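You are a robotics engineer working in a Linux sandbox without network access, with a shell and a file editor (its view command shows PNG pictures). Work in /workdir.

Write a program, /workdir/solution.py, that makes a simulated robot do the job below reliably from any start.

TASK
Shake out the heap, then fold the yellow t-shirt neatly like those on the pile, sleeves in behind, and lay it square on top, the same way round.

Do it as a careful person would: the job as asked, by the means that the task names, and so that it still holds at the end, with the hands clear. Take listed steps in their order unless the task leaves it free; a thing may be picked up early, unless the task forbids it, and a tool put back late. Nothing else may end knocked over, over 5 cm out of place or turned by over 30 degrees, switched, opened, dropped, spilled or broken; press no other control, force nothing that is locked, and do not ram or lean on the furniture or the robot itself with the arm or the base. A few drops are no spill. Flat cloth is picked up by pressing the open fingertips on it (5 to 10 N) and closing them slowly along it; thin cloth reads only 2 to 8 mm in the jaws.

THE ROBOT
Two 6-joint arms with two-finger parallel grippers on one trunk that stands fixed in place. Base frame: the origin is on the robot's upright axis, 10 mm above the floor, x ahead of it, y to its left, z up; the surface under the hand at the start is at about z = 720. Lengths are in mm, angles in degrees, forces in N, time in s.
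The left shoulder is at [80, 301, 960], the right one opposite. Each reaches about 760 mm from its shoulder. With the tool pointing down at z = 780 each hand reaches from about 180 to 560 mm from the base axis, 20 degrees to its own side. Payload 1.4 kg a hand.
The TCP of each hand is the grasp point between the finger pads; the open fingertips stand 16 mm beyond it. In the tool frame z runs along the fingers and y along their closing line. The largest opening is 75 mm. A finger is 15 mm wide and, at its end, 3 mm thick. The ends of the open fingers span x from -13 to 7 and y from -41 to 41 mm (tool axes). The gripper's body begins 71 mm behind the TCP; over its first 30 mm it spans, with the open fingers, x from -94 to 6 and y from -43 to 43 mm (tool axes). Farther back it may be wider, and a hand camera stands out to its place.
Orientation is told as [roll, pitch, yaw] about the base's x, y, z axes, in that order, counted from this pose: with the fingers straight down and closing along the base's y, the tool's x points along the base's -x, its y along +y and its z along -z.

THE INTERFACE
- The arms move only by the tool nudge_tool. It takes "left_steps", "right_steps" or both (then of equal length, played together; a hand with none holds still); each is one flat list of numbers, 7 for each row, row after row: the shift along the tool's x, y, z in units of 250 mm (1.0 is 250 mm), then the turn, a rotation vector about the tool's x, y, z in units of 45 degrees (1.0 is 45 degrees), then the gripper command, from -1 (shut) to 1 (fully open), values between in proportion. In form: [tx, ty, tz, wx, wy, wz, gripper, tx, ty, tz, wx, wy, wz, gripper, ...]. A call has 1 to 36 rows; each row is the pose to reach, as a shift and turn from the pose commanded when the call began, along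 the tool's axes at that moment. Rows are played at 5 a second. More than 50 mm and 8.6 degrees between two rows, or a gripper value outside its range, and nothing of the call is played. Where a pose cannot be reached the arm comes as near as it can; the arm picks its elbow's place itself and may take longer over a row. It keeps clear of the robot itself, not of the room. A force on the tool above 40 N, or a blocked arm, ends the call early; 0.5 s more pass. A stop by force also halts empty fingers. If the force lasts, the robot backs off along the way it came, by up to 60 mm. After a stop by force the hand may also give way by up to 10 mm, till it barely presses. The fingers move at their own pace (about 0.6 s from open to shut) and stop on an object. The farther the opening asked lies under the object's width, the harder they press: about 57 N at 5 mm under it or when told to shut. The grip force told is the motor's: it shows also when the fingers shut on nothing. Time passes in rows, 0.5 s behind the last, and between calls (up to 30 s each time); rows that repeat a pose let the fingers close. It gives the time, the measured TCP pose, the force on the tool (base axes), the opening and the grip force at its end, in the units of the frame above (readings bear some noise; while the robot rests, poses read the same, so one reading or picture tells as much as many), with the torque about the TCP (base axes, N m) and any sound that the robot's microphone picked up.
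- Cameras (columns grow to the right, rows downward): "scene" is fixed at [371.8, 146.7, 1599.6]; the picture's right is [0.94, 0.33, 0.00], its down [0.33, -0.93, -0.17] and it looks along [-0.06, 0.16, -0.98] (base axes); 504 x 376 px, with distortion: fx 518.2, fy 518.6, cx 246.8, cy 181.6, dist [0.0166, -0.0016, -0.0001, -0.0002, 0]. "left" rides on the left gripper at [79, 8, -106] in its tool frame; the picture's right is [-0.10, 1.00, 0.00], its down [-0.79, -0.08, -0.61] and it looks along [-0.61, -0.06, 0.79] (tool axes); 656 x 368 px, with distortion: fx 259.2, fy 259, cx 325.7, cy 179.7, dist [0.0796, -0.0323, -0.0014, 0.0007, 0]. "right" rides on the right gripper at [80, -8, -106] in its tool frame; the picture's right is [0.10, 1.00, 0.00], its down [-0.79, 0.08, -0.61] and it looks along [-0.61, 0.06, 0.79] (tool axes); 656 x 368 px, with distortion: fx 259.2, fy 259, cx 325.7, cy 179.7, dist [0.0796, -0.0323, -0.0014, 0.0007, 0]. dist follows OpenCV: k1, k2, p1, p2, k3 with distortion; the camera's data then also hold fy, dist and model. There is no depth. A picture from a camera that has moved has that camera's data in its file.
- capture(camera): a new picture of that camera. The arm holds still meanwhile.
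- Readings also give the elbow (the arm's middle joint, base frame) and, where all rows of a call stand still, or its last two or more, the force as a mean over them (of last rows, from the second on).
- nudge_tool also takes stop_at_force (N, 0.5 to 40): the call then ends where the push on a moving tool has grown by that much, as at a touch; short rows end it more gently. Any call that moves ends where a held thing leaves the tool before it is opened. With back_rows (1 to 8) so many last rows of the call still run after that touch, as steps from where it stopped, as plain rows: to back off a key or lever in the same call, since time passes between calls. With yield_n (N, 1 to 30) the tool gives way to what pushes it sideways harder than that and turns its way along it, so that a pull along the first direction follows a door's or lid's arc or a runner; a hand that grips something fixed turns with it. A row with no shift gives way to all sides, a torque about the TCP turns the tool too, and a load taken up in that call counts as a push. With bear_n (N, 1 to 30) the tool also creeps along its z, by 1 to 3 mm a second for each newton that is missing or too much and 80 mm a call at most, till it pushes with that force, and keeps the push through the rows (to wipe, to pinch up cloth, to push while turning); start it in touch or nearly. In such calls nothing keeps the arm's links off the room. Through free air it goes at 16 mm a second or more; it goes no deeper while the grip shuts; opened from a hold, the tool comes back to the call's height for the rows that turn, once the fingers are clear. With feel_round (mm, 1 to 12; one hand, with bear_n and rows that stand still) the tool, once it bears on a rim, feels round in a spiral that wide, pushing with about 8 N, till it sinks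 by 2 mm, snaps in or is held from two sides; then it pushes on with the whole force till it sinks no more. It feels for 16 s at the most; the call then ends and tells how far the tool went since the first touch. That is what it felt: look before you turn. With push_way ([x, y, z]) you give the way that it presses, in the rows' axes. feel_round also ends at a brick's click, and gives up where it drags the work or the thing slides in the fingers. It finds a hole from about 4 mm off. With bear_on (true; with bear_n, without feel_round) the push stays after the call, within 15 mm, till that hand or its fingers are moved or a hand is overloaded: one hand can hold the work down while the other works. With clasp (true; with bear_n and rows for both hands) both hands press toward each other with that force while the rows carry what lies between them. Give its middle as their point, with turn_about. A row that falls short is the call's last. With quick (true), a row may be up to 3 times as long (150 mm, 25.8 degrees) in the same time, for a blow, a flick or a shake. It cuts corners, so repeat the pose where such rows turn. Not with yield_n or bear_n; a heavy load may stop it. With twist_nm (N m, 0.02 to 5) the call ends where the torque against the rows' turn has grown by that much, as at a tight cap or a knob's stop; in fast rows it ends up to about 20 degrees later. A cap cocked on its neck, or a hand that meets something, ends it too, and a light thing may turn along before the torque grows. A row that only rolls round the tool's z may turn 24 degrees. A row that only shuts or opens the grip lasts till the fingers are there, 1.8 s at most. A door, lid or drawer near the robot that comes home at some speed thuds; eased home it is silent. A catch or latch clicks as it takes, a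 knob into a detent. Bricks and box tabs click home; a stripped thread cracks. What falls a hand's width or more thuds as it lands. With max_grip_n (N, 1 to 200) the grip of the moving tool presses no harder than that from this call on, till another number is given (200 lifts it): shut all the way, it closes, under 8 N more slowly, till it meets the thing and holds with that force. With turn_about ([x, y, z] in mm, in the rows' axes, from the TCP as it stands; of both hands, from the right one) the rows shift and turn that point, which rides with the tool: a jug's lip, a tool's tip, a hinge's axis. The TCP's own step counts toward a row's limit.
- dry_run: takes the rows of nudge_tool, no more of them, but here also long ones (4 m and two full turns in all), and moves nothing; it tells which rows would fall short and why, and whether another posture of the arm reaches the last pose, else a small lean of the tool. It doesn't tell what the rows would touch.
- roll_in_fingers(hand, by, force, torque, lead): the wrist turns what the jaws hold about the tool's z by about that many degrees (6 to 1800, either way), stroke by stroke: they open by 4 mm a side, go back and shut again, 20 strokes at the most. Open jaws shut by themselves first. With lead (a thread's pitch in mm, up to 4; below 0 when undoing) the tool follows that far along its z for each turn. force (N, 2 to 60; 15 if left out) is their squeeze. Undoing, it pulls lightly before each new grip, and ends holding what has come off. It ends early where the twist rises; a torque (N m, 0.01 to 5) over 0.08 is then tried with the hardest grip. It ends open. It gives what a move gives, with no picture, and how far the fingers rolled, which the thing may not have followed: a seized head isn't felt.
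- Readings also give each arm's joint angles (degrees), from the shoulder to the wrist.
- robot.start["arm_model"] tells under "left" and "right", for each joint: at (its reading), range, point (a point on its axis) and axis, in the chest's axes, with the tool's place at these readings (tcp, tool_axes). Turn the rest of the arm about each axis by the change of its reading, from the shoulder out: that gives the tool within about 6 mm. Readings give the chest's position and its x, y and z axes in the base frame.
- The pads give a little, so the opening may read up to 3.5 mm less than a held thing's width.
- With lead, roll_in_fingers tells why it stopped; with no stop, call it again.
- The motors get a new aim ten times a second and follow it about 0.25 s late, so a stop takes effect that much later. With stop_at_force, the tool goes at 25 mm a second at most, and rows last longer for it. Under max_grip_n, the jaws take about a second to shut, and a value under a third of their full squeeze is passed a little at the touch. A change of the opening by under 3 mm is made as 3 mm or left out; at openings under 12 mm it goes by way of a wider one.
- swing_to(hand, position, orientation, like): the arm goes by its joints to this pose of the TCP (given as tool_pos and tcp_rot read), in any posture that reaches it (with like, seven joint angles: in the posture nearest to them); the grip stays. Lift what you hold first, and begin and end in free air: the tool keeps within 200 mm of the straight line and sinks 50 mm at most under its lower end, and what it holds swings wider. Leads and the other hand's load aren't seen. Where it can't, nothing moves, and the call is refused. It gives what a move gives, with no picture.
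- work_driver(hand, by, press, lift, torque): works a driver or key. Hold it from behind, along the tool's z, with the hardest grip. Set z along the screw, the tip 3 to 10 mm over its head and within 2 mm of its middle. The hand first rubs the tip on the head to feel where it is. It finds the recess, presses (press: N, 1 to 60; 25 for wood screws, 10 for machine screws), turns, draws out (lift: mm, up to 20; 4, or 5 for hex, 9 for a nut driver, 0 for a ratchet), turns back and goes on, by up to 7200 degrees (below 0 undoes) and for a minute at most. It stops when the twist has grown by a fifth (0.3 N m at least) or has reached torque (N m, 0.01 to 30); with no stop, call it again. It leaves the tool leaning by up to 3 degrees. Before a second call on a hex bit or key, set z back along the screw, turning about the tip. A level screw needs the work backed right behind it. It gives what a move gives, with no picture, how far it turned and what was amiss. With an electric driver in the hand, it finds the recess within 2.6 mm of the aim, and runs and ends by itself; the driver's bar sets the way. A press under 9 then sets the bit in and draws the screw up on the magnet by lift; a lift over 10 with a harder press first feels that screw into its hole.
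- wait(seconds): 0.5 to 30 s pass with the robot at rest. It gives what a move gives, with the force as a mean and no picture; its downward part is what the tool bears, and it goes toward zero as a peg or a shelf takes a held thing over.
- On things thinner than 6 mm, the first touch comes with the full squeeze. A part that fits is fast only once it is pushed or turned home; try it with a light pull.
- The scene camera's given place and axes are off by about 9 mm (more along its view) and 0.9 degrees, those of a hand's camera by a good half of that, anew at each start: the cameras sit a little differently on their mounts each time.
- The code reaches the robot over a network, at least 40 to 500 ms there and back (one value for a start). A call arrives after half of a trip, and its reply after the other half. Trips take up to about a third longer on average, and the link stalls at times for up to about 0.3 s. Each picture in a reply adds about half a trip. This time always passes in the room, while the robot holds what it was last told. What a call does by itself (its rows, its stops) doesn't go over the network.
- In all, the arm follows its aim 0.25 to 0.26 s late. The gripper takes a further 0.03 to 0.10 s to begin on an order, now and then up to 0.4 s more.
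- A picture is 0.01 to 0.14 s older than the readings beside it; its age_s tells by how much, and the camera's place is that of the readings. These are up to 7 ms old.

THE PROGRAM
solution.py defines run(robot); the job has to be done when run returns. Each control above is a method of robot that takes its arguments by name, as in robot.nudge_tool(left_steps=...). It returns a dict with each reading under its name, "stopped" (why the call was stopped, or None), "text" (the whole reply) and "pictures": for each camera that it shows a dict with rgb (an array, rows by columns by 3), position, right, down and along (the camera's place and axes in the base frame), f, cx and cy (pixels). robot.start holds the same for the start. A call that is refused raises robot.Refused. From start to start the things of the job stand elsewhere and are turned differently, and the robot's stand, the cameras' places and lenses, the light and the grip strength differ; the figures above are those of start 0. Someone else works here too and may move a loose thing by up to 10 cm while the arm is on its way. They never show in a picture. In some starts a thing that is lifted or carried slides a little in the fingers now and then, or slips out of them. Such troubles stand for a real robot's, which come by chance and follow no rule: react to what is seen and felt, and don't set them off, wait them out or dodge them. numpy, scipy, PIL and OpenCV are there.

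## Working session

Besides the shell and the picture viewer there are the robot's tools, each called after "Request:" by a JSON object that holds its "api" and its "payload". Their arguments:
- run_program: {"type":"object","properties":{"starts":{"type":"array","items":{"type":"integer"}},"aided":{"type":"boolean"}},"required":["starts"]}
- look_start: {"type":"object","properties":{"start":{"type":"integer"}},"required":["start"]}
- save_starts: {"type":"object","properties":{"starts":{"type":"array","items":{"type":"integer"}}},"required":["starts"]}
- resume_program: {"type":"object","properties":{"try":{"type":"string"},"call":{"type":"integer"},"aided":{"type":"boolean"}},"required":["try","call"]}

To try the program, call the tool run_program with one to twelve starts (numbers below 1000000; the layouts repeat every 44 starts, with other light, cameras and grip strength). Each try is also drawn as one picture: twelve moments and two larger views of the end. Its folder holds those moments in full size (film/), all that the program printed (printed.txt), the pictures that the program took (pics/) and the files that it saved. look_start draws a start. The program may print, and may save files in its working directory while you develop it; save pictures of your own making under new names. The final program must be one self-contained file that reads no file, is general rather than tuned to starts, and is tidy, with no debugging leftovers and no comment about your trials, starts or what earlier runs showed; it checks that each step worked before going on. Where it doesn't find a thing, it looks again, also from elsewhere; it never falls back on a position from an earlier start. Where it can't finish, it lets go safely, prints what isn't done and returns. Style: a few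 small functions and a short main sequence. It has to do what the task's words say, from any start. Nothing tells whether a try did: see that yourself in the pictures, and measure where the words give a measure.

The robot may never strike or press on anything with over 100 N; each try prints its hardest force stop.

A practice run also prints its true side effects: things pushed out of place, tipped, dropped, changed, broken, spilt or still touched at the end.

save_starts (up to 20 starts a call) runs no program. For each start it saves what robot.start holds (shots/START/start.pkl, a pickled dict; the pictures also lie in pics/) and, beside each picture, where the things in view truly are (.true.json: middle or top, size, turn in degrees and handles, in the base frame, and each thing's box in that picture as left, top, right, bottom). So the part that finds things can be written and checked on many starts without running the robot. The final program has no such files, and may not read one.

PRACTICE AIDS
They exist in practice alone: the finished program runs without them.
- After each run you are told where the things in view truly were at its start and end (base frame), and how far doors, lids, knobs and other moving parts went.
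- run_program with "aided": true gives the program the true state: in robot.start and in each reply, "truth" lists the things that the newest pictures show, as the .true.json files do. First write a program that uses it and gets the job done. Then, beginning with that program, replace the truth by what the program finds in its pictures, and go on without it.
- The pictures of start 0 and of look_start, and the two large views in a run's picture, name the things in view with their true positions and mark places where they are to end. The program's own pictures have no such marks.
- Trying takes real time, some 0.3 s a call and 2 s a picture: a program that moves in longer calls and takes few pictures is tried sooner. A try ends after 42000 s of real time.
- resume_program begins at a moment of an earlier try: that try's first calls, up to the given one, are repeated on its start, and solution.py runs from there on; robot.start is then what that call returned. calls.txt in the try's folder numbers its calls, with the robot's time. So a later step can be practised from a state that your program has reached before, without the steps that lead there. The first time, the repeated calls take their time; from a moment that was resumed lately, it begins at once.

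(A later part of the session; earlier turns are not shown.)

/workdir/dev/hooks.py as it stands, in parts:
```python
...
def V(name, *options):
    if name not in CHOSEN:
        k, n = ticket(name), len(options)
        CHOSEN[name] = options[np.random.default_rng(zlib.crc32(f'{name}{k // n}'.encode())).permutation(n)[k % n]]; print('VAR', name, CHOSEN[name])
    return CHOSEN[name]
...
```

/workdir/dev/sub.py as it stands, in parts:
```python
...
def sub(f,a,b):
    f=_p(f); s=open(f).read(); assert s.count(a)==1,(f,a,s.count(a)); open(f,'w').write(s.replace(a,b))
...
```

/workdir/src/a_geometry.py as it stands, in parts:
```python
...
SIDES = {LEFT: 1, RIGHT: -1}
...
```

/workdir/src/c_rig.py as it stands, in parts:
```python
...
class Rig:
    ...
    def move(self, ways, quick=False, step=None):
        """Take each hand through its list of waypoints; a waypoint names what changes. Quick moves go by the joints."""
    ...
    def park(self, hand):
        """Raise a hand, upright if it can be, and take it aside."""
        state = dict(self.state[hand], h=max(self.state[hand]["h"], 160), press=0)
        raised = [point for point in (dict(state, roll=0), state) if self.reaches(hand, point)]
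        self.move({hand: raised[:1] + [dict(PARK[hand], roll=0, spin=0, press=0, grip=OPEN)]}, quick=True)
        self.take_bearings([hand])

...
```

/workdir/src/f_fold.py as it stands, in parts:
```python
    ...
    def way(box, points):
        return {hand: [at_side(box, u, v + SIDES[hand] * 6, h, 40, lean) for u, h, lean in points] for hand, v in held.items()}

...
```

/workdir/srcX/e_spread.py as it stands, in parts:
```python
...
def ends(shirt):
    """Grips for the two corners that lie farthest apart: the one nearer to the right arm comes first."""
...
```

```bash
cd /workdir && cat src/e_spread.py
```

```text
# ---------------------------------------------------------------- handling cloth

def pinch(rig, grips, opening, force, sweep=0, least=0.9, floor=0):
    """Pick up cloth under each hand's waypoint; where too little is caught, try again farther in.

    With sweep, the hand starts so far outward and comes in as it closes, to take an edge through all its layers.
    """
    def inward(grip, by):
        return grip["at"] + by * heading(grip["inward"])

    rig.move({hand: [READY[hand], {**grip, "at": inward(grip, -sweep), "grip": opening}, dict(h=floor + 45), {}]
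              for hand, grip in grips.items()}, quick=True)
    for farther in (0, 6, 16):
        rig.move({hand: [dict(at=inward(grip, farther - sweep), h=floor + 30, grip=opening, rows=3), dict(h=floor + 12),
                         dict(h=floor + 1, rows=2), dict(press=force, rows=3),
                         dict(at=inward(grip, farther), grip=0, press=1.3 * force, rows=max(5, opening // 7)),
                         dict(press=force, rows=2), dict(h=floor + 12, press=0)] for hand, grip in grips.items()})
        grips = {hand: grip for hand, grip in grips.items() if not rig.holds(hand, least)}
        if not grips:
            return
        opening, force = opening + 3, force + 0.7
    raise Failed("the cloth was not caught")


def carry(rig, ways, **how):
    """Move with cloth in the hands and make sure that it is still there."""
    rig.move(ways, **how)
    if not all(rig.holds(hand) for hand in ways):
        raise Failed("the cloth slipped out")


def abreast(span, way):
    """Waypoints for both hands side by side, from the right hand's (x, y, h, lean)."""
    return {LEFT: [dict(at=(x, y + span), h=h, yaw=20, lean=lean) for x, y, h, lean in way],
            RIGHT: [dict(at=(x, y), h=h, yaw=bearing((x, y) - ARM_BASE[RIGHT]), lean=lean) for x, y, h, lean in way]}


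def let_go(rig, hands):
    rig.move({hand: [dict(grip=35, h=rig.state[hand]["h"] + 2, rows=3), dict(h=rig.state[hand]["h"] + 60)] for hand in hands})


def grip_at(hand, spot, inward, lean=20, h=80):
    return dict(at=spot, h=h, inward=inward, yaw=bearing(spot - ARM_BASE[hand]), lean=lean)


def can_pick(rig, hand, spot):
    """Whether a hand reaches a spot on the table and stays clear of the pile."""
    joints = rig.aim(hand, dict(grip_at(hand, spot, 0), h=0, roll=0, spin=0, grip=0, press=0))
    return joints is not None and spot[0] > 225 and length(spot - ARM_BASE[hand]) < REACH - 5 and rig.clears_pile(*pose_for(hand, joints))


def hand_over(rig, spot, lean):
    """Lay what the left hand holds where the right hand can take it."""
    start = rig.state[LEFT]["at"]
    high = np.clip(length(start - spot) / 3, 20, 130)
    carry(rig, {LEFT: [dict(at=(start + spot) / 2, h=high, lean=lean), dict(at=spot, h=14, yaw=0)]})
    let_go(rig, [LEFT])


def swing(rig, start, end, pivot, direction):
    """Bear on the cloth with the left hand and slide that spot round a pivot, which trails after it."""
    first, last = start - pivot, end - pivot
    way, turn, tail = [(start, 0)], 0, pivot
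    for t in np.linspace(0, 1, 9)[1:]:
        at = pivot + (length(first) * (1 - t) + length(last) * t) * heading(bearing(first) + t * wrap(bearing(last) - bearing(first)))
        tail = at - length(first) * heading(bearing(at - tail))
        way.append((at, wrap(bearing(at - tail) - bearing(first))))
    yaw = wrap(2 * direction + 140 + way[-1][1]) / 2 + 20 - way[-1][1] / 2
    rig.move({LEFT: [dict(at=start, h=110, yaw=yaw, lean=0, roll=0, spin=0, grip=OPEN), dict(h=55)]}, quick=True)
    rig.move({LEFT: [dict(h=15), dict(h=3, press=2, rows=3), *[dict(at=at, yaw=yaw + turn) for at, turn in way[1:]], {},
                     dict(h=23, press=0, rows=2), dict(h=100)]}, step=28)


def slide(rig, shirt, shift, direction):
    """Draw a flat shirt over the table by a spot near its leading side."""
    way = shift / length(shift)
    start = shirt.points.mean(0) + 95 * way
    swing(rig, start, start + shift, start - 1000 * way, direction)


def set_down(rig):
    """Lower whatever the hands hold, let it go and move them aside."""
    holding = [hand for hand in HANDS if rig.state[hand]["grip"] < 10 and rig.holds(hand)]
    aloft = any(rig.state[hand]["h"] > 150 for hand in holding)
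    with suppress(Failed):
        if aloft and len(holding) == 2:
            lay_away(rig, length(rig.state[LEFT]["at"] - rig.state[RIGHT]["at"]))
        elif aloft:
            hand, spot = (LEFT, WORK_MIDDLE) if LEFT in holding else (RIGHT, HANDOVER + [0, 50])
            rig.park(RIGHT if hand == LEFT else LEFT)
            rig.move({hand: [dict(grip_at(hand, spot, 0, 40, rig.state[hand]["h"]), roll=0, spin=0), dict(h=70)]})
    with suppress(Failed):
        rig.move({hand: [dict(grip=50, press=0, rows=4)] for hand in HANDS})
    for hand in HANDS:
        with suppress(Failed):
            rig.park(hand)


def persist(rig, tries, step):
    """Repeat a step, with empty hands, until it works; but only so often."""
    for _ in range(tries - 1):
        try:
            return step(rig)
        except Failed as failure:
            print("trying again:", failure)
            set_down(rig)
    return step(rig)


# ---------------------------------------------------------------- spreading the shirt

def far_ends(shirt):
    """Grips for two ends of the shirt, the right hand's first, and whether they are likely to be its cuffs.

    The cuffs are the side ends of an open shirt and stand out from a heap. Else a corner lies farthest away.
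    """
    heaped = length(np.ptp(shirt.points, axis=0)) < 380
    x, y = shirt.points.T
    usable = (x > 215) & (heaped | (x < 440) | (y > 250))
    hull = np.array([shirt.farthest(direction, 0, usable) for direction in range(0, 360, 5)])
    apart = length(hull[:, None] - hull)
    first = apart.max(1).argmax() if shirt.area < 55000 else 0
    ends, cuffs = hull[[first, apart[first].argmax()]], heaped
    for half in (HALF_SHIRT, HALF_FLOPPED):
        place, overlap = shirt.as_spread(half, half)
        if overlap > 0.8:
            ends, cuffs = [shirt.farthest(place.direction + turn, 0, usable) for turn in (-105, 105)], True
    near, far = sorted(ends, key=lambda end: length(end - ARM_BASE[RIGHT]))
    return *[grip_at(hand, shirt.farthest(bearing(end - other), 12, usable & (length(shirt.points - end) < 80)),
                     bearing(other - end), h=150) for hand, end, other in ((RIGHT, near, far), (LEFT, far, near))], cuffs


def lay_away(rig, span):
    """Lower the hanging shirt onto the table with the side that faces the robot up."""
    carry(rig, abreast(span, [(250, 230, 400, 50), (245, 240, 310, 40), (390, 255, 160, 45), (500, 265, 60, 50)]), step=38)


def shake_out(rig, right, left):
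    """Lift the shirt by two grips, stretch it until it holds the hands back, and shake it; gives their distance."""
    pinch(rig, {LEFT: left, RIGHT: right}, 28, 4, least=1.7)
    span = np.clip(length(left["at"] - right["at"]), 220, CUFF_SPAN - 100)
    carry(rig, {hand: [dict(h=150, lean=42)] + way for hand, way in abreast(span, [(420, 180, 430, 60)]).items()})
    for span in np.linspace(span, CUFF_SPAN, 5)[1:]:
        carry(rig, abreast(span, [(420, 180, 430, 60)]), step=30)
        if length(rig.true_pose(LEFT)[0] - rig.true_pose(RIGHT)[0]) < span - 22:
            span -= 22
            break
    print('span', round(span))  # DEV
    carry(rig, abreast(span, [(480, 180, 480, 72), (380, 180, 400, 52)] * 3 + [(420, 180, 430, 60)]), quick=True, step=140)
    return span


def faces_robot(rig, span):
    """Whether the hanging shirt has its print on the robot's side."""
    lay_away(rig, span)
    carry(rig, {LEFT: [dict(at=(445, 650), h=130, yaw=0, lean=10), {}]})
    view = TopView([rig.picture(LEFT)], rig.table + 15)
    for patch in view.garments(): keep(rig, Garment(view, patch))  # DEV
    body = Box((rig.state[LEFT]["at"] + rig.state[RIGHT]["at"]) / 2 - [0, 30], 0, (400, 240))
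    return any(Garment(view, patch).shows_print(body) for patch in view.garments()[:1])


def change_hands(rig):
    """Put the cuffs down so that each hand can take the other's; gives the new grips."""
    let_go(rig, [RIGHT])
    rig.park(RIGHT)
    hand_over(rig, HANDOVER, 42)
    shirt = find_shirt(rig, HANDOVER + [80, 80])
    return (grip_at(RIGHT, shirt.farthest(-110, 12, length(shirt.points - HANDOVER) < 75), 60, 32),
            dict(grip_at(LEFT, shirt.farthest(-60, 12, shirt.points[:, 0] > HANDOVER[0] + 80), 120), yaw=-105))


def lay_out(rig, span, shift):
    """Swing the hanging shirt's hem away and lay it down on the side that faces the robot."""
    way = np.array([(470, 155, 395, 72), (525, 155, 395, 80), (580, 155, 395, 88), (580, 155, 395, 88), (578, 155, 325, 80),
                    (545, 155, 235, 66), (497, 155, 165, 54), (449, 155, 115, 45), (403, 155, 82, 40), (360, 153, 62, 36),
                    (321, 152, 54, 30)]) + [*shift, 0, 0]
    way[:, 1] += 25 * rig.pile.covers(way[-1, :2], 5)
    carry(rig, abreast(span, [way[0]] * 6), step=20)
    carry(rig, abreast(span, way[1:]), quick=True, step=140)
    let_go(rig, HANDS)


def lift_over(rig, spot, inward):
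    """Lift the whole shirt by a spot and lay it out sideways, that spot within the right hand's reach."""
    pinch(rig, {LEFT: grip_at(LEFT, spot, inward, 0, 150)}, 28, 4, least=1.7)
    carry(rig, {LEFT: [dict(h=150, lean=42), dict(at=(430, 640), h=430, yaw=20, lean=60)]})
    hand_over(rig, HANDOVER, 0)


def shake_and_lay(rig, shirt):
    """Shake the shirt out by two ends and lay it down; first bring one of them within the right hand's reach."""
    right, left, cuffs = far_ends(shirt)
    print('ends', right["at"], left["at"], cuffs)  # DEV
    crossed = Box(ARM_BASE[LEFT], left["yaw"]).local(right["at"])[1] > -62
    if can_pick(rig, RIGHT, right["at"]) and not crossed:
        span = shake_out(rig, right, left)
        cuffs = cuffs and span > CUFF_SPAN - 60
        if cuffs and not faces_robot(rig, span):
            span = shake_out(rig, *change_hands(rig))
        lay_out(rig, span, (0, 0) if cuffs and span > CUFF_SPAN - 60 else (-45, 85))
    elif cuffs and not can_pick(rig, RIGHT, right["at"]):
        spot = next((spot for spot in np.linspace(right["at"], HANDOVER, 20) if can_pick(rig, RIGHT, spot)), HANDOVER)
        pinch(rig, {LEFT: grip_at(LEFT, right["at"], right["inward"], 0, 150)}, 28, 4, least=1.7)
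        hand_over(rig, spot + 25 * heading(bearing(HANDOVER - right["at"])), 0)
    else:
        lift_over(rig, right["at"], right["inward"])


def flopped_shoulders(shirt):
    """For a shirt laid out with its shoulders fallen over on top: their crease, and how far beyond it each hand takes hold."""
    place, overlap = shirt.as_spread(HALF_FLOPPED, HALF_FLOPPED)
    if overlap < 0.86 or abs(place.direction) > 15:
        return None, None
    along, across = place.local(shirt.points).T
    middle = along[abs(across) < 60]
    crease, short = Box(place.at(middle.min(), 0), place.direction), np.arange(2, 56)
    seams = SHIRT_LENGTH - np.ptp(middle) - short
    shades = {hand: shirt.view.shade([[crease.at(u - 0.48 * v, side * (SHOULDER + v)) for v in range(-35, 30, 2)] for u in seams]).mean(1)
              for hand, side in SIDES.items()}
    if np.max(list(shades.values())) < 0.07:
        return None, None
    likely = np.interp(short, (30, 55), (1, 0.3))
    return crease, {hand: seams[np.argmax(shades[hand] * likely)] - inside for hand, inside in zip(HANDS, (14, 18))}


def open_shoulders(rig, crease, flaps):
    """Turn back the shoulders, which have flopped over while the shirt hung by its cuffs."""
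    rig.cycle = n = getattr(rig, 'cycle', 0) + 1  # DEV
    grips, ways = {}, {}
    for hand, side in SIDES.items():
        grips[hand] = dict(at=crease.at(flaps[hand], side * SHOULDER), h=80, inward=crease.direction - 154 * side,
                           yaw=-62 * side, lean=25, roll=4 * side)
        print('flap', hand, round(flaps[hand]), grips[hand]["at"])  # DEV
        arc = [dict(at=crease.at((flaps[hand] + t / 20) * heading(t)[0], side * (SHOULDER + t / 30)), yaw=-side * (62 + t / 10),
                    h=12 + 0.8 * flaps[hand] * heading(t)[1], roll=-side * t / 4.5) for t in range(30, 181, 30)]
        ways[hand] = [dict(point, at=np.maximum(point["at"], (188, 0))) for point in arc]
    pinch(rig, grips, 26, 2.8)
    hands(rig)  # DEV
    rig.move(ways, step=25)
    ends = {hand: way[-1]["at"] for hand, way in ways.items()}
    rig.move({hand: [dict(grip=25, rows=3), dict(at=end - [20, 0], h=V('wipe', 5, 10), rows=4), dict(at=end, h=45, rows=2),
                     dict(at=end + [90, 0], h=130, roll=0)] for hand, end in ends.items()})


def lies_open(shirt):
    """Where the shirt begins if it lies open on its face, collar toward the robot; else None."""
    place, overlap = shirt.as_spread()
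    face_up = shirt.shows_print(Box(place.at(170, 0), place.direction, (220, 160)))
    return place if overlap > 0.85 and not face_up and abs(place.direction) < 25 else None


def ready_to_fold(shirt):
    """Whether the shirt lies open at full length, clear of the table's edge."""
    place = lies_open(shirt)
    if not place or place.middle[0] < 200:
        return False
    along, across = place.local(shirt.points).T
    print('spread', place.middle.round(), round(place.direction), [round(np.ptp(along[abs(across - v) < 25])) for v in (-70, 70)])  # DEV
    return all(np.ptp(along[abs(across - v) < 25]) > SHIRT_LENGTH - 25 for v in (-70, 70))


def spread_step(rig, shirt):
    """Do what brings the shirt nearer to lying flat on its face, collar toward the robot."""
    opened = lies_open(shirt)
    crease, flaps = flopped_shoulders(shirt)
    if opened and opened.middle[0] < 200:
        slide(rig, shirt, np.array([235 - opened.middle[0], 95]), opened.direction)
    elif crease:
        off = LAID - crease.at(0, -SHOULDER)
        print('laid off', off.round(), round(crease.direction), length(crease.at(flaps[RIGHT], -SHOULDER) - ARM_BASE[RIGHT]).round())  # DEV
        beyond = length(crease.at(flaps[RIGHT], -SHOULDER) - ARM_BASE[RIGHT] - rig.error[RIGHT][BASE][:2]) - REACH
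        if off[0] > 20 or beyond > 0:
            slide(rig, shirt, off - [0, max(beyond + off @ heading(62) + 20, 0)], crease.direction)
        else:
            open_shoulders(rig, crease, flaps)
    else:
        shake_and_lay(rig, shirt)


def spread(rig):
    """Work on the shirt until it lies flat on its face. Where it does not budge, lift it by its middle."""
    near, earlier = WORK_MIDDLE, [False, False]
    while rig.reading["time_s"] < PATIENCE:
        rig.park(RIGHT)
        shirt = find_shirt(rig, near)
        near = shirt.points.mean(0)
        checkpoint(rig, 'spread')  # DEV
        if ready_to_fold(shirt):
            return shirt
        try:
            if all((shirt.patch ^ patch).sum() < 0.05 * shirt.patch.sum() for patch in earlier):
                lift_over(rig, shirt.points[shirt.depth.argmax()], 0)
            else:
                spread_step(rig, shirt)
        except Failed as failure:
            print("starting afresh:", failure)
            set_down(rig)
        earlier = [earlier[1], shirt.patch]
    raise Failed("the shirt could not be spread out")
```

```bash
cd /workdir && cat src/f_fold.py src/g_main.py; cat dev/main.py; cat dev/clean.py; cat dev/mk2.sh
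```

```text
# ---------------------------------------------------------------- folding

def outermost(shirt, place, side, first, last):
    """Where to take hold of the spread shirt's side edge, between two distances from its collar."""
    along = place.local(shirt.points)[:, 0]
    return shirt.farthest(place.direction + 90 * side, 17, (along > first) & (along < last))


def turn_in(rig, place, start, end, high, low, lean, roll):
    """Take the edge of the cloth and lay it over sideways, in an arc so high and ending so low."""
    side = np.sign(place.local(start)[1])
    inward = -side * place.axes[1]
    last = dict(at=end + 45 * inward, h=low, yaw=place.direction, lean=lean, spin=0, grip=0, press=0)
    roll = next((r for r in range(roll, 0, -5) if rig.reaches(LEFT, dict(last, roll=side * r))), 0)
    print('turn in', start, place.local(start), place.local(end), roll)  # DEV
    pinch(rig, {LEFT: dict(at=start, h=110, inward=bearing(inward), yaw=place.direction, lean=lean, roll=-8 * side)}, 44, 3, 10, 1.0)
    carry(rig, {LEFT: [dict(at=start + (end - start) * (1 - heading(t)[0]) / 2, h=8 + (low - 4) * t / 180 + high * heading(t)[1],
                            roll=side * min(roll, t / 3)) for t in range(30, 181, 30)]}, step=30)
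    rig.move({LEFT: [dict(at=end + 3 * inward, h=low, grip=16, rows=3), dict(at=end + 40 * inward, h=low + 12, rows=3), dict(h=110)]})


def fold_side(rig, shirt, side):
    """Fold a side and its sleeve onto the back, narrower at the hem, which is to lie hidden."""
    place, _ = shirt.as_spread(right_half=HALF_STRIP if side > 0 else HALF_SHIRT)
    print('place', place.middle, place.direction, _)  # DEV
    for band, u, v, narrower, arc in (((360, 370), 365, 154, 3, (50, 16, 18, 40)), (SLEEVE_BAND, 110, 220, 1 + 5 * side, (75, 22, 0, 40))):
        for _ in range(4):
            start = outermost(shirt, place, side, *band)
            out = side * place.local(start)[1]
            if out < 105:
                break
            try:
                turn_in(rig, place, start, place.at(u, side * (rig.pile.size[1] - narrower - min(v, out + 55))), *arc)
            except Failed as failure:
                print("trying again:", failure)
                set_down(rig)
            shirt = find_shirt(rig, place.at(210, 0), 6)
        else:
            raise Failed("a side of the shirt does not stay folded")
    return shirt


def draw_near(rig, shirt):
    """Swing the half folded shirt, one end after the other, to where both hands reach it."""
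    for _ in range(6):
        place, _ = shirt.as_spread(right_half=HALF_STRIP)
        collar, hem = place.at(10, 0), place.at(415, 0)
        print('near', collar.round(), hem.round(), round(_, 2))  # DEV
        if hem[1] > max(STRIP_Y + 35, collar[1] - 40) or hem[0] < HEM_X - 22:
            start, end, pivot = place.at(315, -45), hem, collar
        elif collar[1] > STRIP_Y + 15:
            start, end, pivot = place.at(110, -45), collar, hem
        else:
            return shirt
        rise = np.degrees(np.arcsin(np.clip((STRIP_Y - pivot[1]) / length(end - pivot), -0.7, 0.7)))
        turn = np.sign(end[0] - pivot[0]) * rise - place.direction
        farther = max(HEM_X - collar[0] - 405 * heading(rise)[0], 0) * (end is hem)
        swing(rig, start, pivot + length(start - pivot) * heading(bearing(start - pivot) + turn) + [farther, 0], pivot, place.direction)
        shirt = find_shirt(rig, (collar + hem) / 2 - [0, 80], 6)
    raise Failed("the shirt could not be drawn near")


def astride(box, span, way):
    """Waypoints for the hands at both sides of a box, leaning toward each other, from (u, h, lean, flip).

    flip turns what they hold forward over its end.
    """
    return {hand: [dict(at=box.at(u, side * span / 2), h=h, yaw=box.direction - 90 * side, lean=lean, roll=0,
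                        spin=90 + side * flip) for u, h, lean, flip in way] for hand, side in SIDES.items()}


def take_shoulders(rig, shirt, strip):
    """Take both shoulders of the strip; gives the distance of the hands at which they hold it taut."""
    along, across = strip.local(shirt.points).T
    grips, bite = {}, 26
    for hand, side in SIDES.items():
        u = along[side * across > 40].min() + 35
        edge = side_edges(shirt, strip, u)[hand]
        point, = astride(strip, 2 * (abs(edge) - bite), [(u, 130, 14, 0)])[hand]
        grips[hand] = dict(point, inward=point["yaw"])
    pinch(rig, grips, 2 * bite + 8, 3.2, 10, 1.4)
    return length(grips[LEFT]["at"] - grips[RIGHT]["at"]) + 14


def flat_part(rig, line, width):
    """The middle line of the part of the strip that still lies flat, and how far along it the left hand sees cloth."""
    view = rig.close_view(LEFT, 8, rig.state[LEFT]["at"] - (0, 15), rig.state[LEFT]["at"] + (150, 90), 1.0)
    edge = line.local(view.xy[:, :-3][view.cloth[:, :-3] & ~view.cloth[:, 1:-2] & view.seen[:, 3:]])
    if len(edge) < 20:
        raise Failed("the hem is not where it should be")
    fit = least_squares(lambda x: np.polyval(x, edge[:, 0]) - edge[:, 1], [0, np.percentile(edge[:, 1], 75)],
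                        bounds=([-0.2, -300], [0.2, 300]), loss="cauchy", f_scale=2)
    end = edge[abs(fit.fun) < 6, 0].max()
    slope = 0.7 * fit.x[0]
    print('flat', round(end), round(np.polyval(fit.x, end) - width / 2), round(bearing((1, fit.x[0]))))  # DEV
    return Box(line.at(0, np.polyval(fit.x, end) - slope * end - width / 2), line.direction + bearing((1, slope))), end


def fold_across(rig, shirt):
    """Roll the shoulders over onto the hem, low so that the sleeves stay in, drawing the strip nearer between the rolls."""
    def rolled(box, way):
        return astride(box, span, [(u, h, 45, 180) for u, h in way])

    strip = shirt.box(0)
    width = np.ptp(list(side_edges(shirt, strip, strip.size[0] / 2 - 40).values())) + 22
    span = take_shoulders(rig, shirt, strip)
    flat = line = Box(strip.at(284 - strip.middle[0], 0), strip.direction)
    carry(rig, astride(line, span, [(-12, 20, 32, 0), (-6, 32, 34, 40), (8, 42, 38, 90), (30, 44, 45, 140), (52, 44, 45, 180)]), step=22)
    for way in ([(135, 42), (145, 22)], [(25, 55), (120, 55), (143, 40), (148, 22)]):
        carry(rig, rolled(flat, way), step=22)
        snap(rig, 'roll')  # DEV
        back = np.clip(258 - flat_part(rig, line, width)[1], 6, 100)
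        rig.move({hand: [dict(h=5, press=4.5, rows=4), point, {}, dict(h=30, press=0, rows=2)]
                  for hand, (point,) in rolled(line, [(back, 5)]).items()}, step=18)
        snap(rig, 'roll')  # DEV
        flat, hem = flat_part(rig, line, width)
    last = hem + 34
    carry(rig, rolled(flat, [(back + 10, 65), (last - 25, 78), (last + 5, 45), (last, 12)]), step=22)
    draw_away(rig, flat, 20, 7)
    rig.park(RIGHT)


def draw_away(rig, box, opening, dip):
    """Open both hands and draw them off to the sides of a box, which flattens the edges that they held."""
    with suppress(Failed):
        rig.move({hand: [dict(at=rig.state[hand]["at"] + side * out * box.axes[1], h=rig.state[hand]["h"] + up, grip=opening, rows=4)
                         for out, up in ((3, -dip), (55, 12 - dip), (58, 70))] for hand, side in SIDES.items()})


def at_side(box, u, v, h, tilt, lean=0, **more):
    """A waypoint at a box's side, the jaws closing across it and their tips tilted toward its middle line."""
    return dict(at=box.at(u, v), h=h, yaw=box.direction, lean=lean, roll=-np.sign(v) * tilt, **more)


def side_edges(garment, box, u):
    along, across = box.local(garment.points).T
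    return {LEFT: across[abs(along - u) < 8].max(), RIGHT: across[abs(along - u) < 8].min()}


def seen_edge(rig, hand, box, u, edge):
    """A side edge as the hand that hovers over it sees it."""
    view = rig.close_view(hand, 14, box.at(u, edge) - 45, box.at(u, edge) + 45, 1.0)
    along, across = box.local(view.xy[~view.cloth]).T
    beyond = SIDES[hand] * (across[abs(along - u) < 4] - edge)
    beyond = beyond[abs(beyond) < 20]
    print('edge', hand, beyond.min() if len(beyond) else None); glimpse(rig, view, hand, box.at(u, edge), box.at(u, edge + SIDES[hand] * min(beyond, default=0)))  # DEV
    return edge + SIDES[hand] * min(beyond, default=0)


def scoop(rig, box, u, edges):
    """Take side edges through all their layers: one finger pins the cloth while the other slides under it."""
    def stance(edge, grip, **more):
        tilt = np.degrees(np.arcsin(14 / max(grip, 27)))
        return at_side(box, u, edge - np.sign(edge) * (bite + grip * (0.3 - heading(tilt)[0] / 2)), tilt=tilt, grip=grip, **more)

    bite = max((edges[LEFT] - edges[RIGHT]) / 2 - 63, 30)
    rig.move({hand: [READY[hand], stance(edge, OPEN, h=130), dict(h=55), {}] for hand, edge in edges.items()}, quick=True)
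    edges = {hand: seen_edge(rig, hand, box, u, edge) for hand, edge in edges.items()}
    for bite, least in ((bite, 5.7), (bite + 8, 5.5), (bite + 15, 5.0)):
        rig.move({hand: [stance(edge, OPEN, h=40, rows=3), dict(h=12), dict(h=1, rows=2), dict(press=5, rows=3),
                         *[stance(edge, grip, h=1, rows=2) for grip in (55, 38, 25, 14, 0, 0)], dict(h=12, press=0)]
                  for hand, edge in edges.items()})
        print('scoop', round(bite), *[rig.reading[hand + "_gripper_width"] for hand in edges])  # DEV
        edges = {hand: edge for hand, edge in edges.items() if not rig.holds(hand, least)}
        if not edges:
            return
    raise Failed("not all layers were caught")


def check_neat(shirt, pile, direction):
    """The box of a folded shirt that points roughly in this direction, if it is like those on the pile."""
    box = shirt.box(direction)
    along, across = (box.local(shirt.points) - box.local(shirt.mark)).T
    plain = (shirt.depth > 14) & (np.hypot(along - 10, across) > 58) & (along < 55)
    print('neat', (box.size - pile.size).round(), box.local(shirt.mark).round(), (abs(box.local(shirt.outline)) - box.size / 2).max(0).round(), round(along[abs(across) < 12].max(initial=0)), np.percentile(shirt.view.shade(shirt.points[plain]), 97).round(2))  # DEV
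    if (abs(box.size - pile.size - (4, 10)) > (22, 16)).any():
        raise Failed("the folded shirt is not of the pile's size")
    if not box.covers(shirt.outline, np.array([20, 14])).all():
        raise Failed("something sticks out of the folded shirt")
    if not shirt.shows_print(box) or abs(box.local(shirt.mark)[1]) > 20 or along[abs(across) < 12].max() < 90:
        raise Failed("the collar does not show in the middle")
    if np.percentile(shirt.view.shade(shirt.points[plain]), 97) > 0.15:
        raise Failed("the folded shirt is not smooth")
    return box


def take_packet(rig):
    """Take the folded shirt at both sides, through shoulders and hem; gives its box and its whole length."""
    shirt = find_shirt(rig, np.array([350, STRIP_Y]), 18)
    packet = check_neat(shirt, rig.pile, 0)
    rig.park(LEFT)
    find_pile(rig, rig.pile.middle, rig.pile.top, packet)
    tips = packet.local(shirt.points)[:, 0].max()
    scoop(rig, packet, tips - 92, side_edges(shirt, packet, tips - 92))
    return packet, tips + packet.size[0] / 2


def lay_on_pile(rig, packet, whole):
    """Let the packet hang from the hands, and lay it on the pile from the fold on, drawing it out smooth."""
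    def way(box, points):
        return {hand: [at_side(box, u, v + SIDES[hand] * 6, h, 40, lean) for u, h, lean in points] for hand, v in held.items()}

    held = {hand: packet.local(rig.state[hand]["at"])[1] for hand in HANDS}
    u, top, lean = packet.local(rig.state[LEFT]["at"])[0], rig.pile.top, 25
    hang = u + packet.size[0] / 2
    carry(rig, way(packet, [(u, 50, 0), (u - 25, 130, lean), (u - 50, top + hang + 45, lean)]), step=22)
    goal = Box(rig.pile.at(2 - whole / 2, 3), rig.pile.direction - 2.5)
    first = max(10, *[205 - goal.at(0, v)[0] for v in held.values()])
    while first < hang and not rig.reaches(RIGHT, *way(goal, [(first, top + hang + up, lean) for up in (-10, 45)])[RIGHT]):
        first += 4
    carry(rig, way(goal, [(first, top + hang + 45, lean)]), step=25)
    carry(rig, way(goal, [(first, top + hang + 15, lean)] * 5))
    snap(rig, 'over')  # DEV
    descent = [(max(hang * ahead, first), top + 28 + (hang - 35) * high, lean * high)
               for ahead, high in ((0.1, 1), (0.4, 0.82), (0.68, 0.58), (0.9, 0.28), (1.06, 0))]
    carry(rig, way(goal, descent + [(hang + 2, top + 12, 0)]), step=15)
    draw_away(rig, goal, 40, 3)
    rig.park(LEFT)


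def pat(rig):
    """Press the puffs out of the pile's top with the open fingers."""
    pile = rig.pile
    for u, v in product((50, 5, -40, -80), (-40, 40)):
        over = dict(at=pile.at(u, v), h=pile.top + 65, yaw=pile.direction, lean=0, roll=0, spin=0, grip=OPEN, press=0)
        with suppress(Failed):
            rig.move({RIGHT: [over]}, quick=True)
            rig.move({RIGHT: [dict(h=pile.top + 8, rows=4), dict(press=5, rows=3), dict(over, rows=3)]})


def check_stacked(rig):
    """Make sure that the shirt lies neat and square on the pile; else lift it off again."""
    pile = rig.pile
    shirt = survey(rig, RIGHT, pile.middle, pile.top + 20)
    b = shirt.box(pile.direction); print('END', pile.local(b.middle), round(b.direction - pile.direction)); rig.robot.shirt and truth_in(rig)  # DEV
    try:
        box = check_neat(shirt, pile, pile.direction)
        if length(box.middle - pile.middle) > 15 or abs(box.direction - pile.direction) > 8:
            raise Failed("the shirt does not lie square on the pile")
    except Failed:
        pinch(rig, {RIGHT: grip_at(RIGHT, pile.at(-10, 0), pile.direction, 0, 150)}, 32, 3, floor=pile.top + 8)
        carry(rig, {RIGHT: [dict(h=430, lean=40)]})
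        raise


# ---------------------------------------------------------------- the job

def fold_and_stack(rig):
    stage(rig, 'spread')  # DEV
    shirt = spread(rig)
    stage(rig, 'right')  # DEV
    shirt = fold_side(rig, shirt, -1)
    shirt = draw_near(rig, shirt)
    stage(rig, 'sides')  # DEV
    shirt = fold_side(rig, shirt, 1)
    stage(rig, 'across'); print('BOX', shirt.box(0).size.round())  # DEV
    fold_across(rig, shirt)
    stage(rig, 'across')  # DEV
    lay_on_pile(rig, *persist(rig, 2, take_packet))
    stage(rig, 'end')  # DEV
    pat(rig)
    check_stacked(rig)


def run(robot):
    rig = Rig(robot)
    try:
        persist(rig, 3, prepare)
        persist(rig, 6, fold_and_stack)
    except Failed as failure:
        print("The shirt does not lie neatly folded on the pile:", failure)
    set_down(rig)
def main(robot, limit=3000):
    SEED[0] = str(robot.start['right_tool_pos']); LIMIT[0] = limit
    real_run(robot); rig = robot.rig
    inspect(rig, RIGHT, rig.pile.middle, 'end'); rig.park(RIGHT)
import re,glob,sys
s=''.join(open(f).read() for f in sorted(glob.glob('/workdir/src/[a-y]_*.py')))
s=''.join(l for l in s.splitlines(True) if not l.rstrip().endswith('# DEV'))
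s=re.sub(r"V\('\w+', ([^,()]+)(, [^,()]+)*\)",r'\1',s)
open(sys.argv[1] if len(sys.argv)>1 else '/workdir/solution.py','w').write(s); compile(s,'s','exec')
#!/bin/bash
cd /workdir; (cat src/[a-y]_*.py dev/hooks.py -) > solution.py; python3 -m py_compile solution.py
rm -rf dev/tickets; mkdir -m 777 dev/tickets
```

```bash
cd /workdir; cat dev/hooks.py | head -150; cat dev/sub.py; cat dev/sum.sh; cat dev/main_open.py; diff <(sed -n '/^def open_shoulders/,/^def lies_open/p' src097/e_spread.py) <(sed -n '/^def open_shoulders/,/^def lies_open/p' src/e_spread.py)
```

```text
# ======== DEV HOOKS
import builtins, json, pickle, time, traceback, glob
np.set_printoptions(suppress=True, precision=1, linewidth=200)
def print(*a):
    with open('log.txt', 'a') as f: builtins.print(*a, file=f)
class Spy:
    def __init__(s, robot, n=0):
        s.r = robot; s.start = robot.start; s.Refused = robot.Refused; s.n = n; s.t0 = time.time(); s.shirt = None; s.pile = None; s.rig = None; s.t = 0
    def __getattr__(s, name):
        def call(**kw):
            s.n += 1
            r = getattr(s.r, name)(**kw)
            for t in r.get('truth', []):
                if name == 'capture' and t['name'] == 'yellow t-shirt': s.shirt = t; s.own = np.array(t['own_corners'] + [t['neck']])
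                if t['name'].startswith('folded') and (s.pile is None or t['centre'][2] >= s.pile['centre'][2] - 5): s.pile = t
            if name == 'nudge_tool' and s.rig:
                rig = s.rig; rig.reading = r; o = f"[{s.n} t={r['time_s']:.0f} w={time.time()-s.t0:.0f}]"
                for a in HANDS:
                    if a + '_steps' in kw:
                        p, R = rig.true_pose(a)
                        o += f" {a[0].upper()} {(p-[0,0,rig.table]).round().astype(int)} l{np.degrees(np.arctan2(-R[2,0],-R[2,2])):.0f} e{(rig.read_pose(a)[0]-rig.command[a][0]).round().astype(int)} g{r[a+'_gripper_width']}"
                print(o, r['stopped'] or '', *[l for l in r['text'].split('\n') if 'out of reach' in l or 'sound' in l])
            return r
        return call
_look = Rig.picture
def save(rig, p, name):
    s = rig.robot; f = f'{s.n:03d}_{name}'
    cv2.imwrite(f + '.png', p['rgb'][:, :, ::-1])
    d = {k: v for k, v in p.items() if k not in ('rgb', 'free')}
    if 'place' in p: d.update(position=p['place'], right=p['axes'][:, 0], down=p['axes'][:, 1], along=p['axes'][:, 2]); pickle.dump(dict(p, zt=rig.table, shirt=s.shirt, pile=s.pile), open(f + '.pkl', 'wb'))
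    json.dump({**{k: (v.tolist() if isinstance(v, np.ndarray) else v) for k, v in d.items()}, 'shirt': s.shirt, 'zt': float(rig.table)}, open(f + '.json', 'w'))
def look(self, hand, **where):
    p = _look(self, hand, **where); save(self, p, TAG[0] + '_' + hand); return p
Rig.picture = look
TAG = ['cal']
def snap(rig, name='f'):
    save(rig, rig.robot.capture(camera='scene')['pictures']['scene'], name + '_scene')
    s = rig.robot
    if s.shirt: print(f'[{s.n}] own', s.own.astype(int).tolist(), 'open', s.shirt['lies_open'], 'top', round(s.shirt['top_z'] - rig.table))
def checkpoint(rig, name):
    s = rig.robot; rig.ph = rig.pile.top; pickle.dump({k: v for k, v in vars(rig).items() if k not in ('robot', 'pile')}, open(f'rig{s.n}.pk', 'wb')); print('CHECKPOINT', name, s.n)
    if name == 'spread' and time.time() - s.t0 > LIMIT[0]: raise TimeUp
def resume(robot, run, n):
    rig = Rig.__new__(Rig); vars(rig).update(pickle.load(open(f'/workdir/runs/{run}/rig{n}.pk', 'rb'))); rig.pile = Box(*rig.pb, rig.ph); rig.robot = robot; robot.n = n; robot.rig = rig; [v.setdefault('spin', 0) for v in rig.state.values()]; return rig
_init = Rig.__init__
def init(self, robot): robot.rig = self; _init(self, robot)
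Rig.__init__ = init
real_run = run
class TimeUp(Exception): pass
LIMIT = [1e9]
def stage(rig, name):
    checkpoint(rig, name); TAG[0] = name
def glimpse(rig, view, hand, *points):
    im = cv2.resize(view.rgb.astype(np.uint8), None, fx=view.cell, fy=view.cell)
    for p, c in zip(points, ((0, 0, 255), (255, 0, 0))): cv2.circle(im, tuple((p - view.low + (view.cell - 1) / 2).round().astype(int)[::-1].tolist()), 1, c, -1)
    cv2.imwrite(f'{rig.robot.n:03d}_{hand[0]}.glimpse.png', im[::-1, ::-1, ::-1])
def run(robot):
    try: main(Spy(robot))
    except Exception: print(traceback.format_exc()); builtins.print('CRASH')
_survey = survey
def survey(rig, hand, near, height, ignore=None):
    return keep(rig, _survey(rig, hand, near, height, ignore))
def keep(rig, g, **more):
    s = rig.robot
    v = g.view; im = v.rgb.astype(np.uint8)
    pickle.dump(dict(rgb=im, seen=v.seen, known=v.known, patch=g.patch, low=v.low, cell=v.cell, shirt=s.shirt, pile=s.pile, **more), open(f'{s.n:03d}_{TAG[0]}.top', 'wb'))
    print(f'[{s.n}] survey {TAG[0]} area {g.area:.0f} print {v.printed(g.patch)[1]:.3f}', (s.own[:, :2].astype(int).tolist(), s.shirt['lies_open'], round(s.shirt['top_z'] - rig.table)) if s.shirt else '')
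    return g
def hands(rig, which=HANDS):
    for a in which: im = rig.robot.capture(camera=a)['pictures'][a]['rgb'][70:270, 200:460, ::-1]; cv2.imwrite(f'{rig.robot.n:03d}_{a[0]}.hand.png', im)
def corners(b): return [b.at(i * b.size[0] / 2, j * b.size[1] / 2) for i, j in ((-1, -1), (-1, 1), (1, 1), (1, -1))]
def variant(first):
    import os
    return max(int(d[:3]) for d in os.listdir('/workdir/runs') if os.path.exists(f'/workdir/runs/{d}/film.png')) + 1 - first
def truth_in(rig):
    s, p = rig.robot.shirt, rig.robot.pile; b = Box(p['centre'][:2], p['yaw'] + 90)
    print('TRUE corners', b.local(np.array(s['corners'])[:, :2]).astype(int).tolist(), 'own', np.c_[b.local(rig.robot.own[:, :2]), rig.robot.own[:, 2] - p['foot_top_z'][1]].astype(int).tolist(), 'top', s['top_z'] - p['foot_top_z'][1], s['lies_open'])
import zlib
CHOSEN = {}; SEED = ['']
def ticket(name):
    import os
    for k in range(99):
        try: os.mkdir(f'/workdir/dev/tickets/{name}{k}'); return k
        except FileExistsError: pass
        except OSError: return zlib.crc32((name + SEED[0]).encode())
def V(name, *options):
    if name not in CHOSEN:
        k, n = ticket(name), len(options)
        CHOSEN[name] = options[np.random.default_rng(zlib.crc32(f'{name}{k // n}'.encode())).permutation(n)[k % n]]; print('VAR', name, CHOSEN[name])
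    return CHOSEN[name]
def inspect(rig, hand, near, name):
    side = -1 if hand == LEFT else 1; d = bearing(near - ARM_BASE[hand]); P = []; old = TAG[0]; TAG[0] = 'x'
    turn = dict(yaw=d + 85 * side, lean=-16, roll=-28 * side)
    for r, k in ((370, 5), (320, 8), (260, 5), (340, 17), (330, -3)):
        tip = np.append(ARM_BASE[hand] + r * heading(d - side * k), 435) - tool_axes(**turn) @ LENS
        with suppress(Failed): P.append(rig.look(hand, at=tip[:2], h=tip[2], **turn))
    pickle.dump(dict(P=P, zt=rig.table, near=near, pb=rig.pb, ph=rig.ph), open(f'{rig.robot.n:03d}_{name}.stereo', 'wb')); TAG[0] = old
def _p(f): return '/workdir/'+(f if '/' in f else f'src/{f}.py')
def sub(f,a,b):
    f=_p(f); s=open(f).read(); assert s.count(a)==1,(f,a,s.count(a)); open(f,'w').write(s.replace(a,b))
def cut(f,name,new=''):
    """replace or delete a top-level function"""
    import re
    f=_p(f); s=open(f).read(); m=re.search(r'^def '+name+r'\(.*?(?=^def |^class |^# ---|\Z)',s,re.S|re.M)
    s=s[:m.start()]+(new.strip('\n')+'\n\n\n' if new else '')+s[m.end():]; open(f,'w').write(s.rstrip()+'\n\n')
#!/bin/bash
cd /workdir; date +%d-%H:%M; for d in $(ls -d runs/$1* | sort -t t -k3 -n); do echo "${d#runs/}: $(grep -h -E "${2:-^spread|CHECK|BOX|END|Failed|afresh|Error}" $d/log.txt | grep -v raise | sed -e 's/CHECKPOINT //' -e 's/<run_path>.//' -e 's/^VAR //' | cut -c1-${W:-70} | tr -s ' ' | tr '\n' ';')"; done
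def main(robot):
    global open_shoulders
    SEED[0] = str(robot.start['right_tool_pos']); LIMIT[0] = 1100; _o = open_shoulders
    def open_shoulders(*a): _o(*a); LIMIT[0] = 0
    rig = Rig(robot); persist(rig, 3, prepare); TAG[0] = 'spread'
    try: spread(rig)
    except TimeUp: print('READY', ready_to_fold(LAST[0]))
LAST = [0]; _k = keep
def keep(rig, g): LAST[0] = g; return _k(rig, g)
15,16c15,17
<     rig.move({hand: [dict(grip=25, rows=3), dict(at=rig.state[hand]["at"] + [14, 0], h=45),
<                      dict(at=rig.state[hand]["at"] + [90, 0], h=130, roll=0)] for hand in HANDS})
---
>     ends = {hand: way[-1]["at"] for hand, way in ways.items()}
>     rig.move({hand: [dict(grip=25, rows=3), dict(at=end - [20, 0], h=V('wipe', 5, 10), rows=4), dict(at=end, h=45, rows=2),
>                      dict(at=end + [90, 0], h=130, roll=0)] for hand, end in ends.items()})
```

```bash
cd /workdir && python3 - <<'E'
exec(open('dev/sub.py').read())
sub('e_spread','zip(HANDS, (14, 18))','zip(HANDS, (8, 11))')
sub('e_spread','''    ends = {hand: way[-1]["at"] for hand, way in ways.items()}
    rig.move({hand: [dict(grip=25, rows=3), dict(at=end - [20, 0], h=V('wipe', 5, 10), rows=4), dict(at=end, h=45, rows=2),
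                     dict(at=end + [90, 0], h=130, roll=0)] for hand, end in ends.items()})
''','''    wiped = {hand: np.maximum(ways[hand][-1]["at"] - [20, 0], (180 - 8 * side, 0)) for hand, side in SIDES.items()}
    rig.move({hand: [dict(grip=25, rows=3), dict(at=end, h=8, rows=4), dict(at=end + [20, 0], h=45, rows=2),
                     dict(at=end + [100, 0], h=130, roll=0)] for hand, end in wiped.items()})
''')
sub('c_rig','''        """Raise a hand, upright if it can be, and take it aside."""
        state = dict(self.state[hand], h=max(self.state[hand]["h"], 160), press=0)
''','''        """Bring a hand out from under the trunk, raise it, upright if it can be, and take it aside."""
        x, y = self.state[hand]["at"]
        if x < 215 and self.state[hand]["h"] < 100:
            self.move({hand: [dict(at=(225, y), press=0)]})
        state = dict(self.state[hand], h=max(self.state[hand]["h"], 160), press=0)
''')
E
sed -i 's/limit=3000/limit=6500/' dev/main.py
dev/mk2.sh < dev/main.py; du -sh runs; df -h . | tail -1; nproc
```

```text
11G	runs
/dev/vda        252G   13G   69G  15% /
2
```

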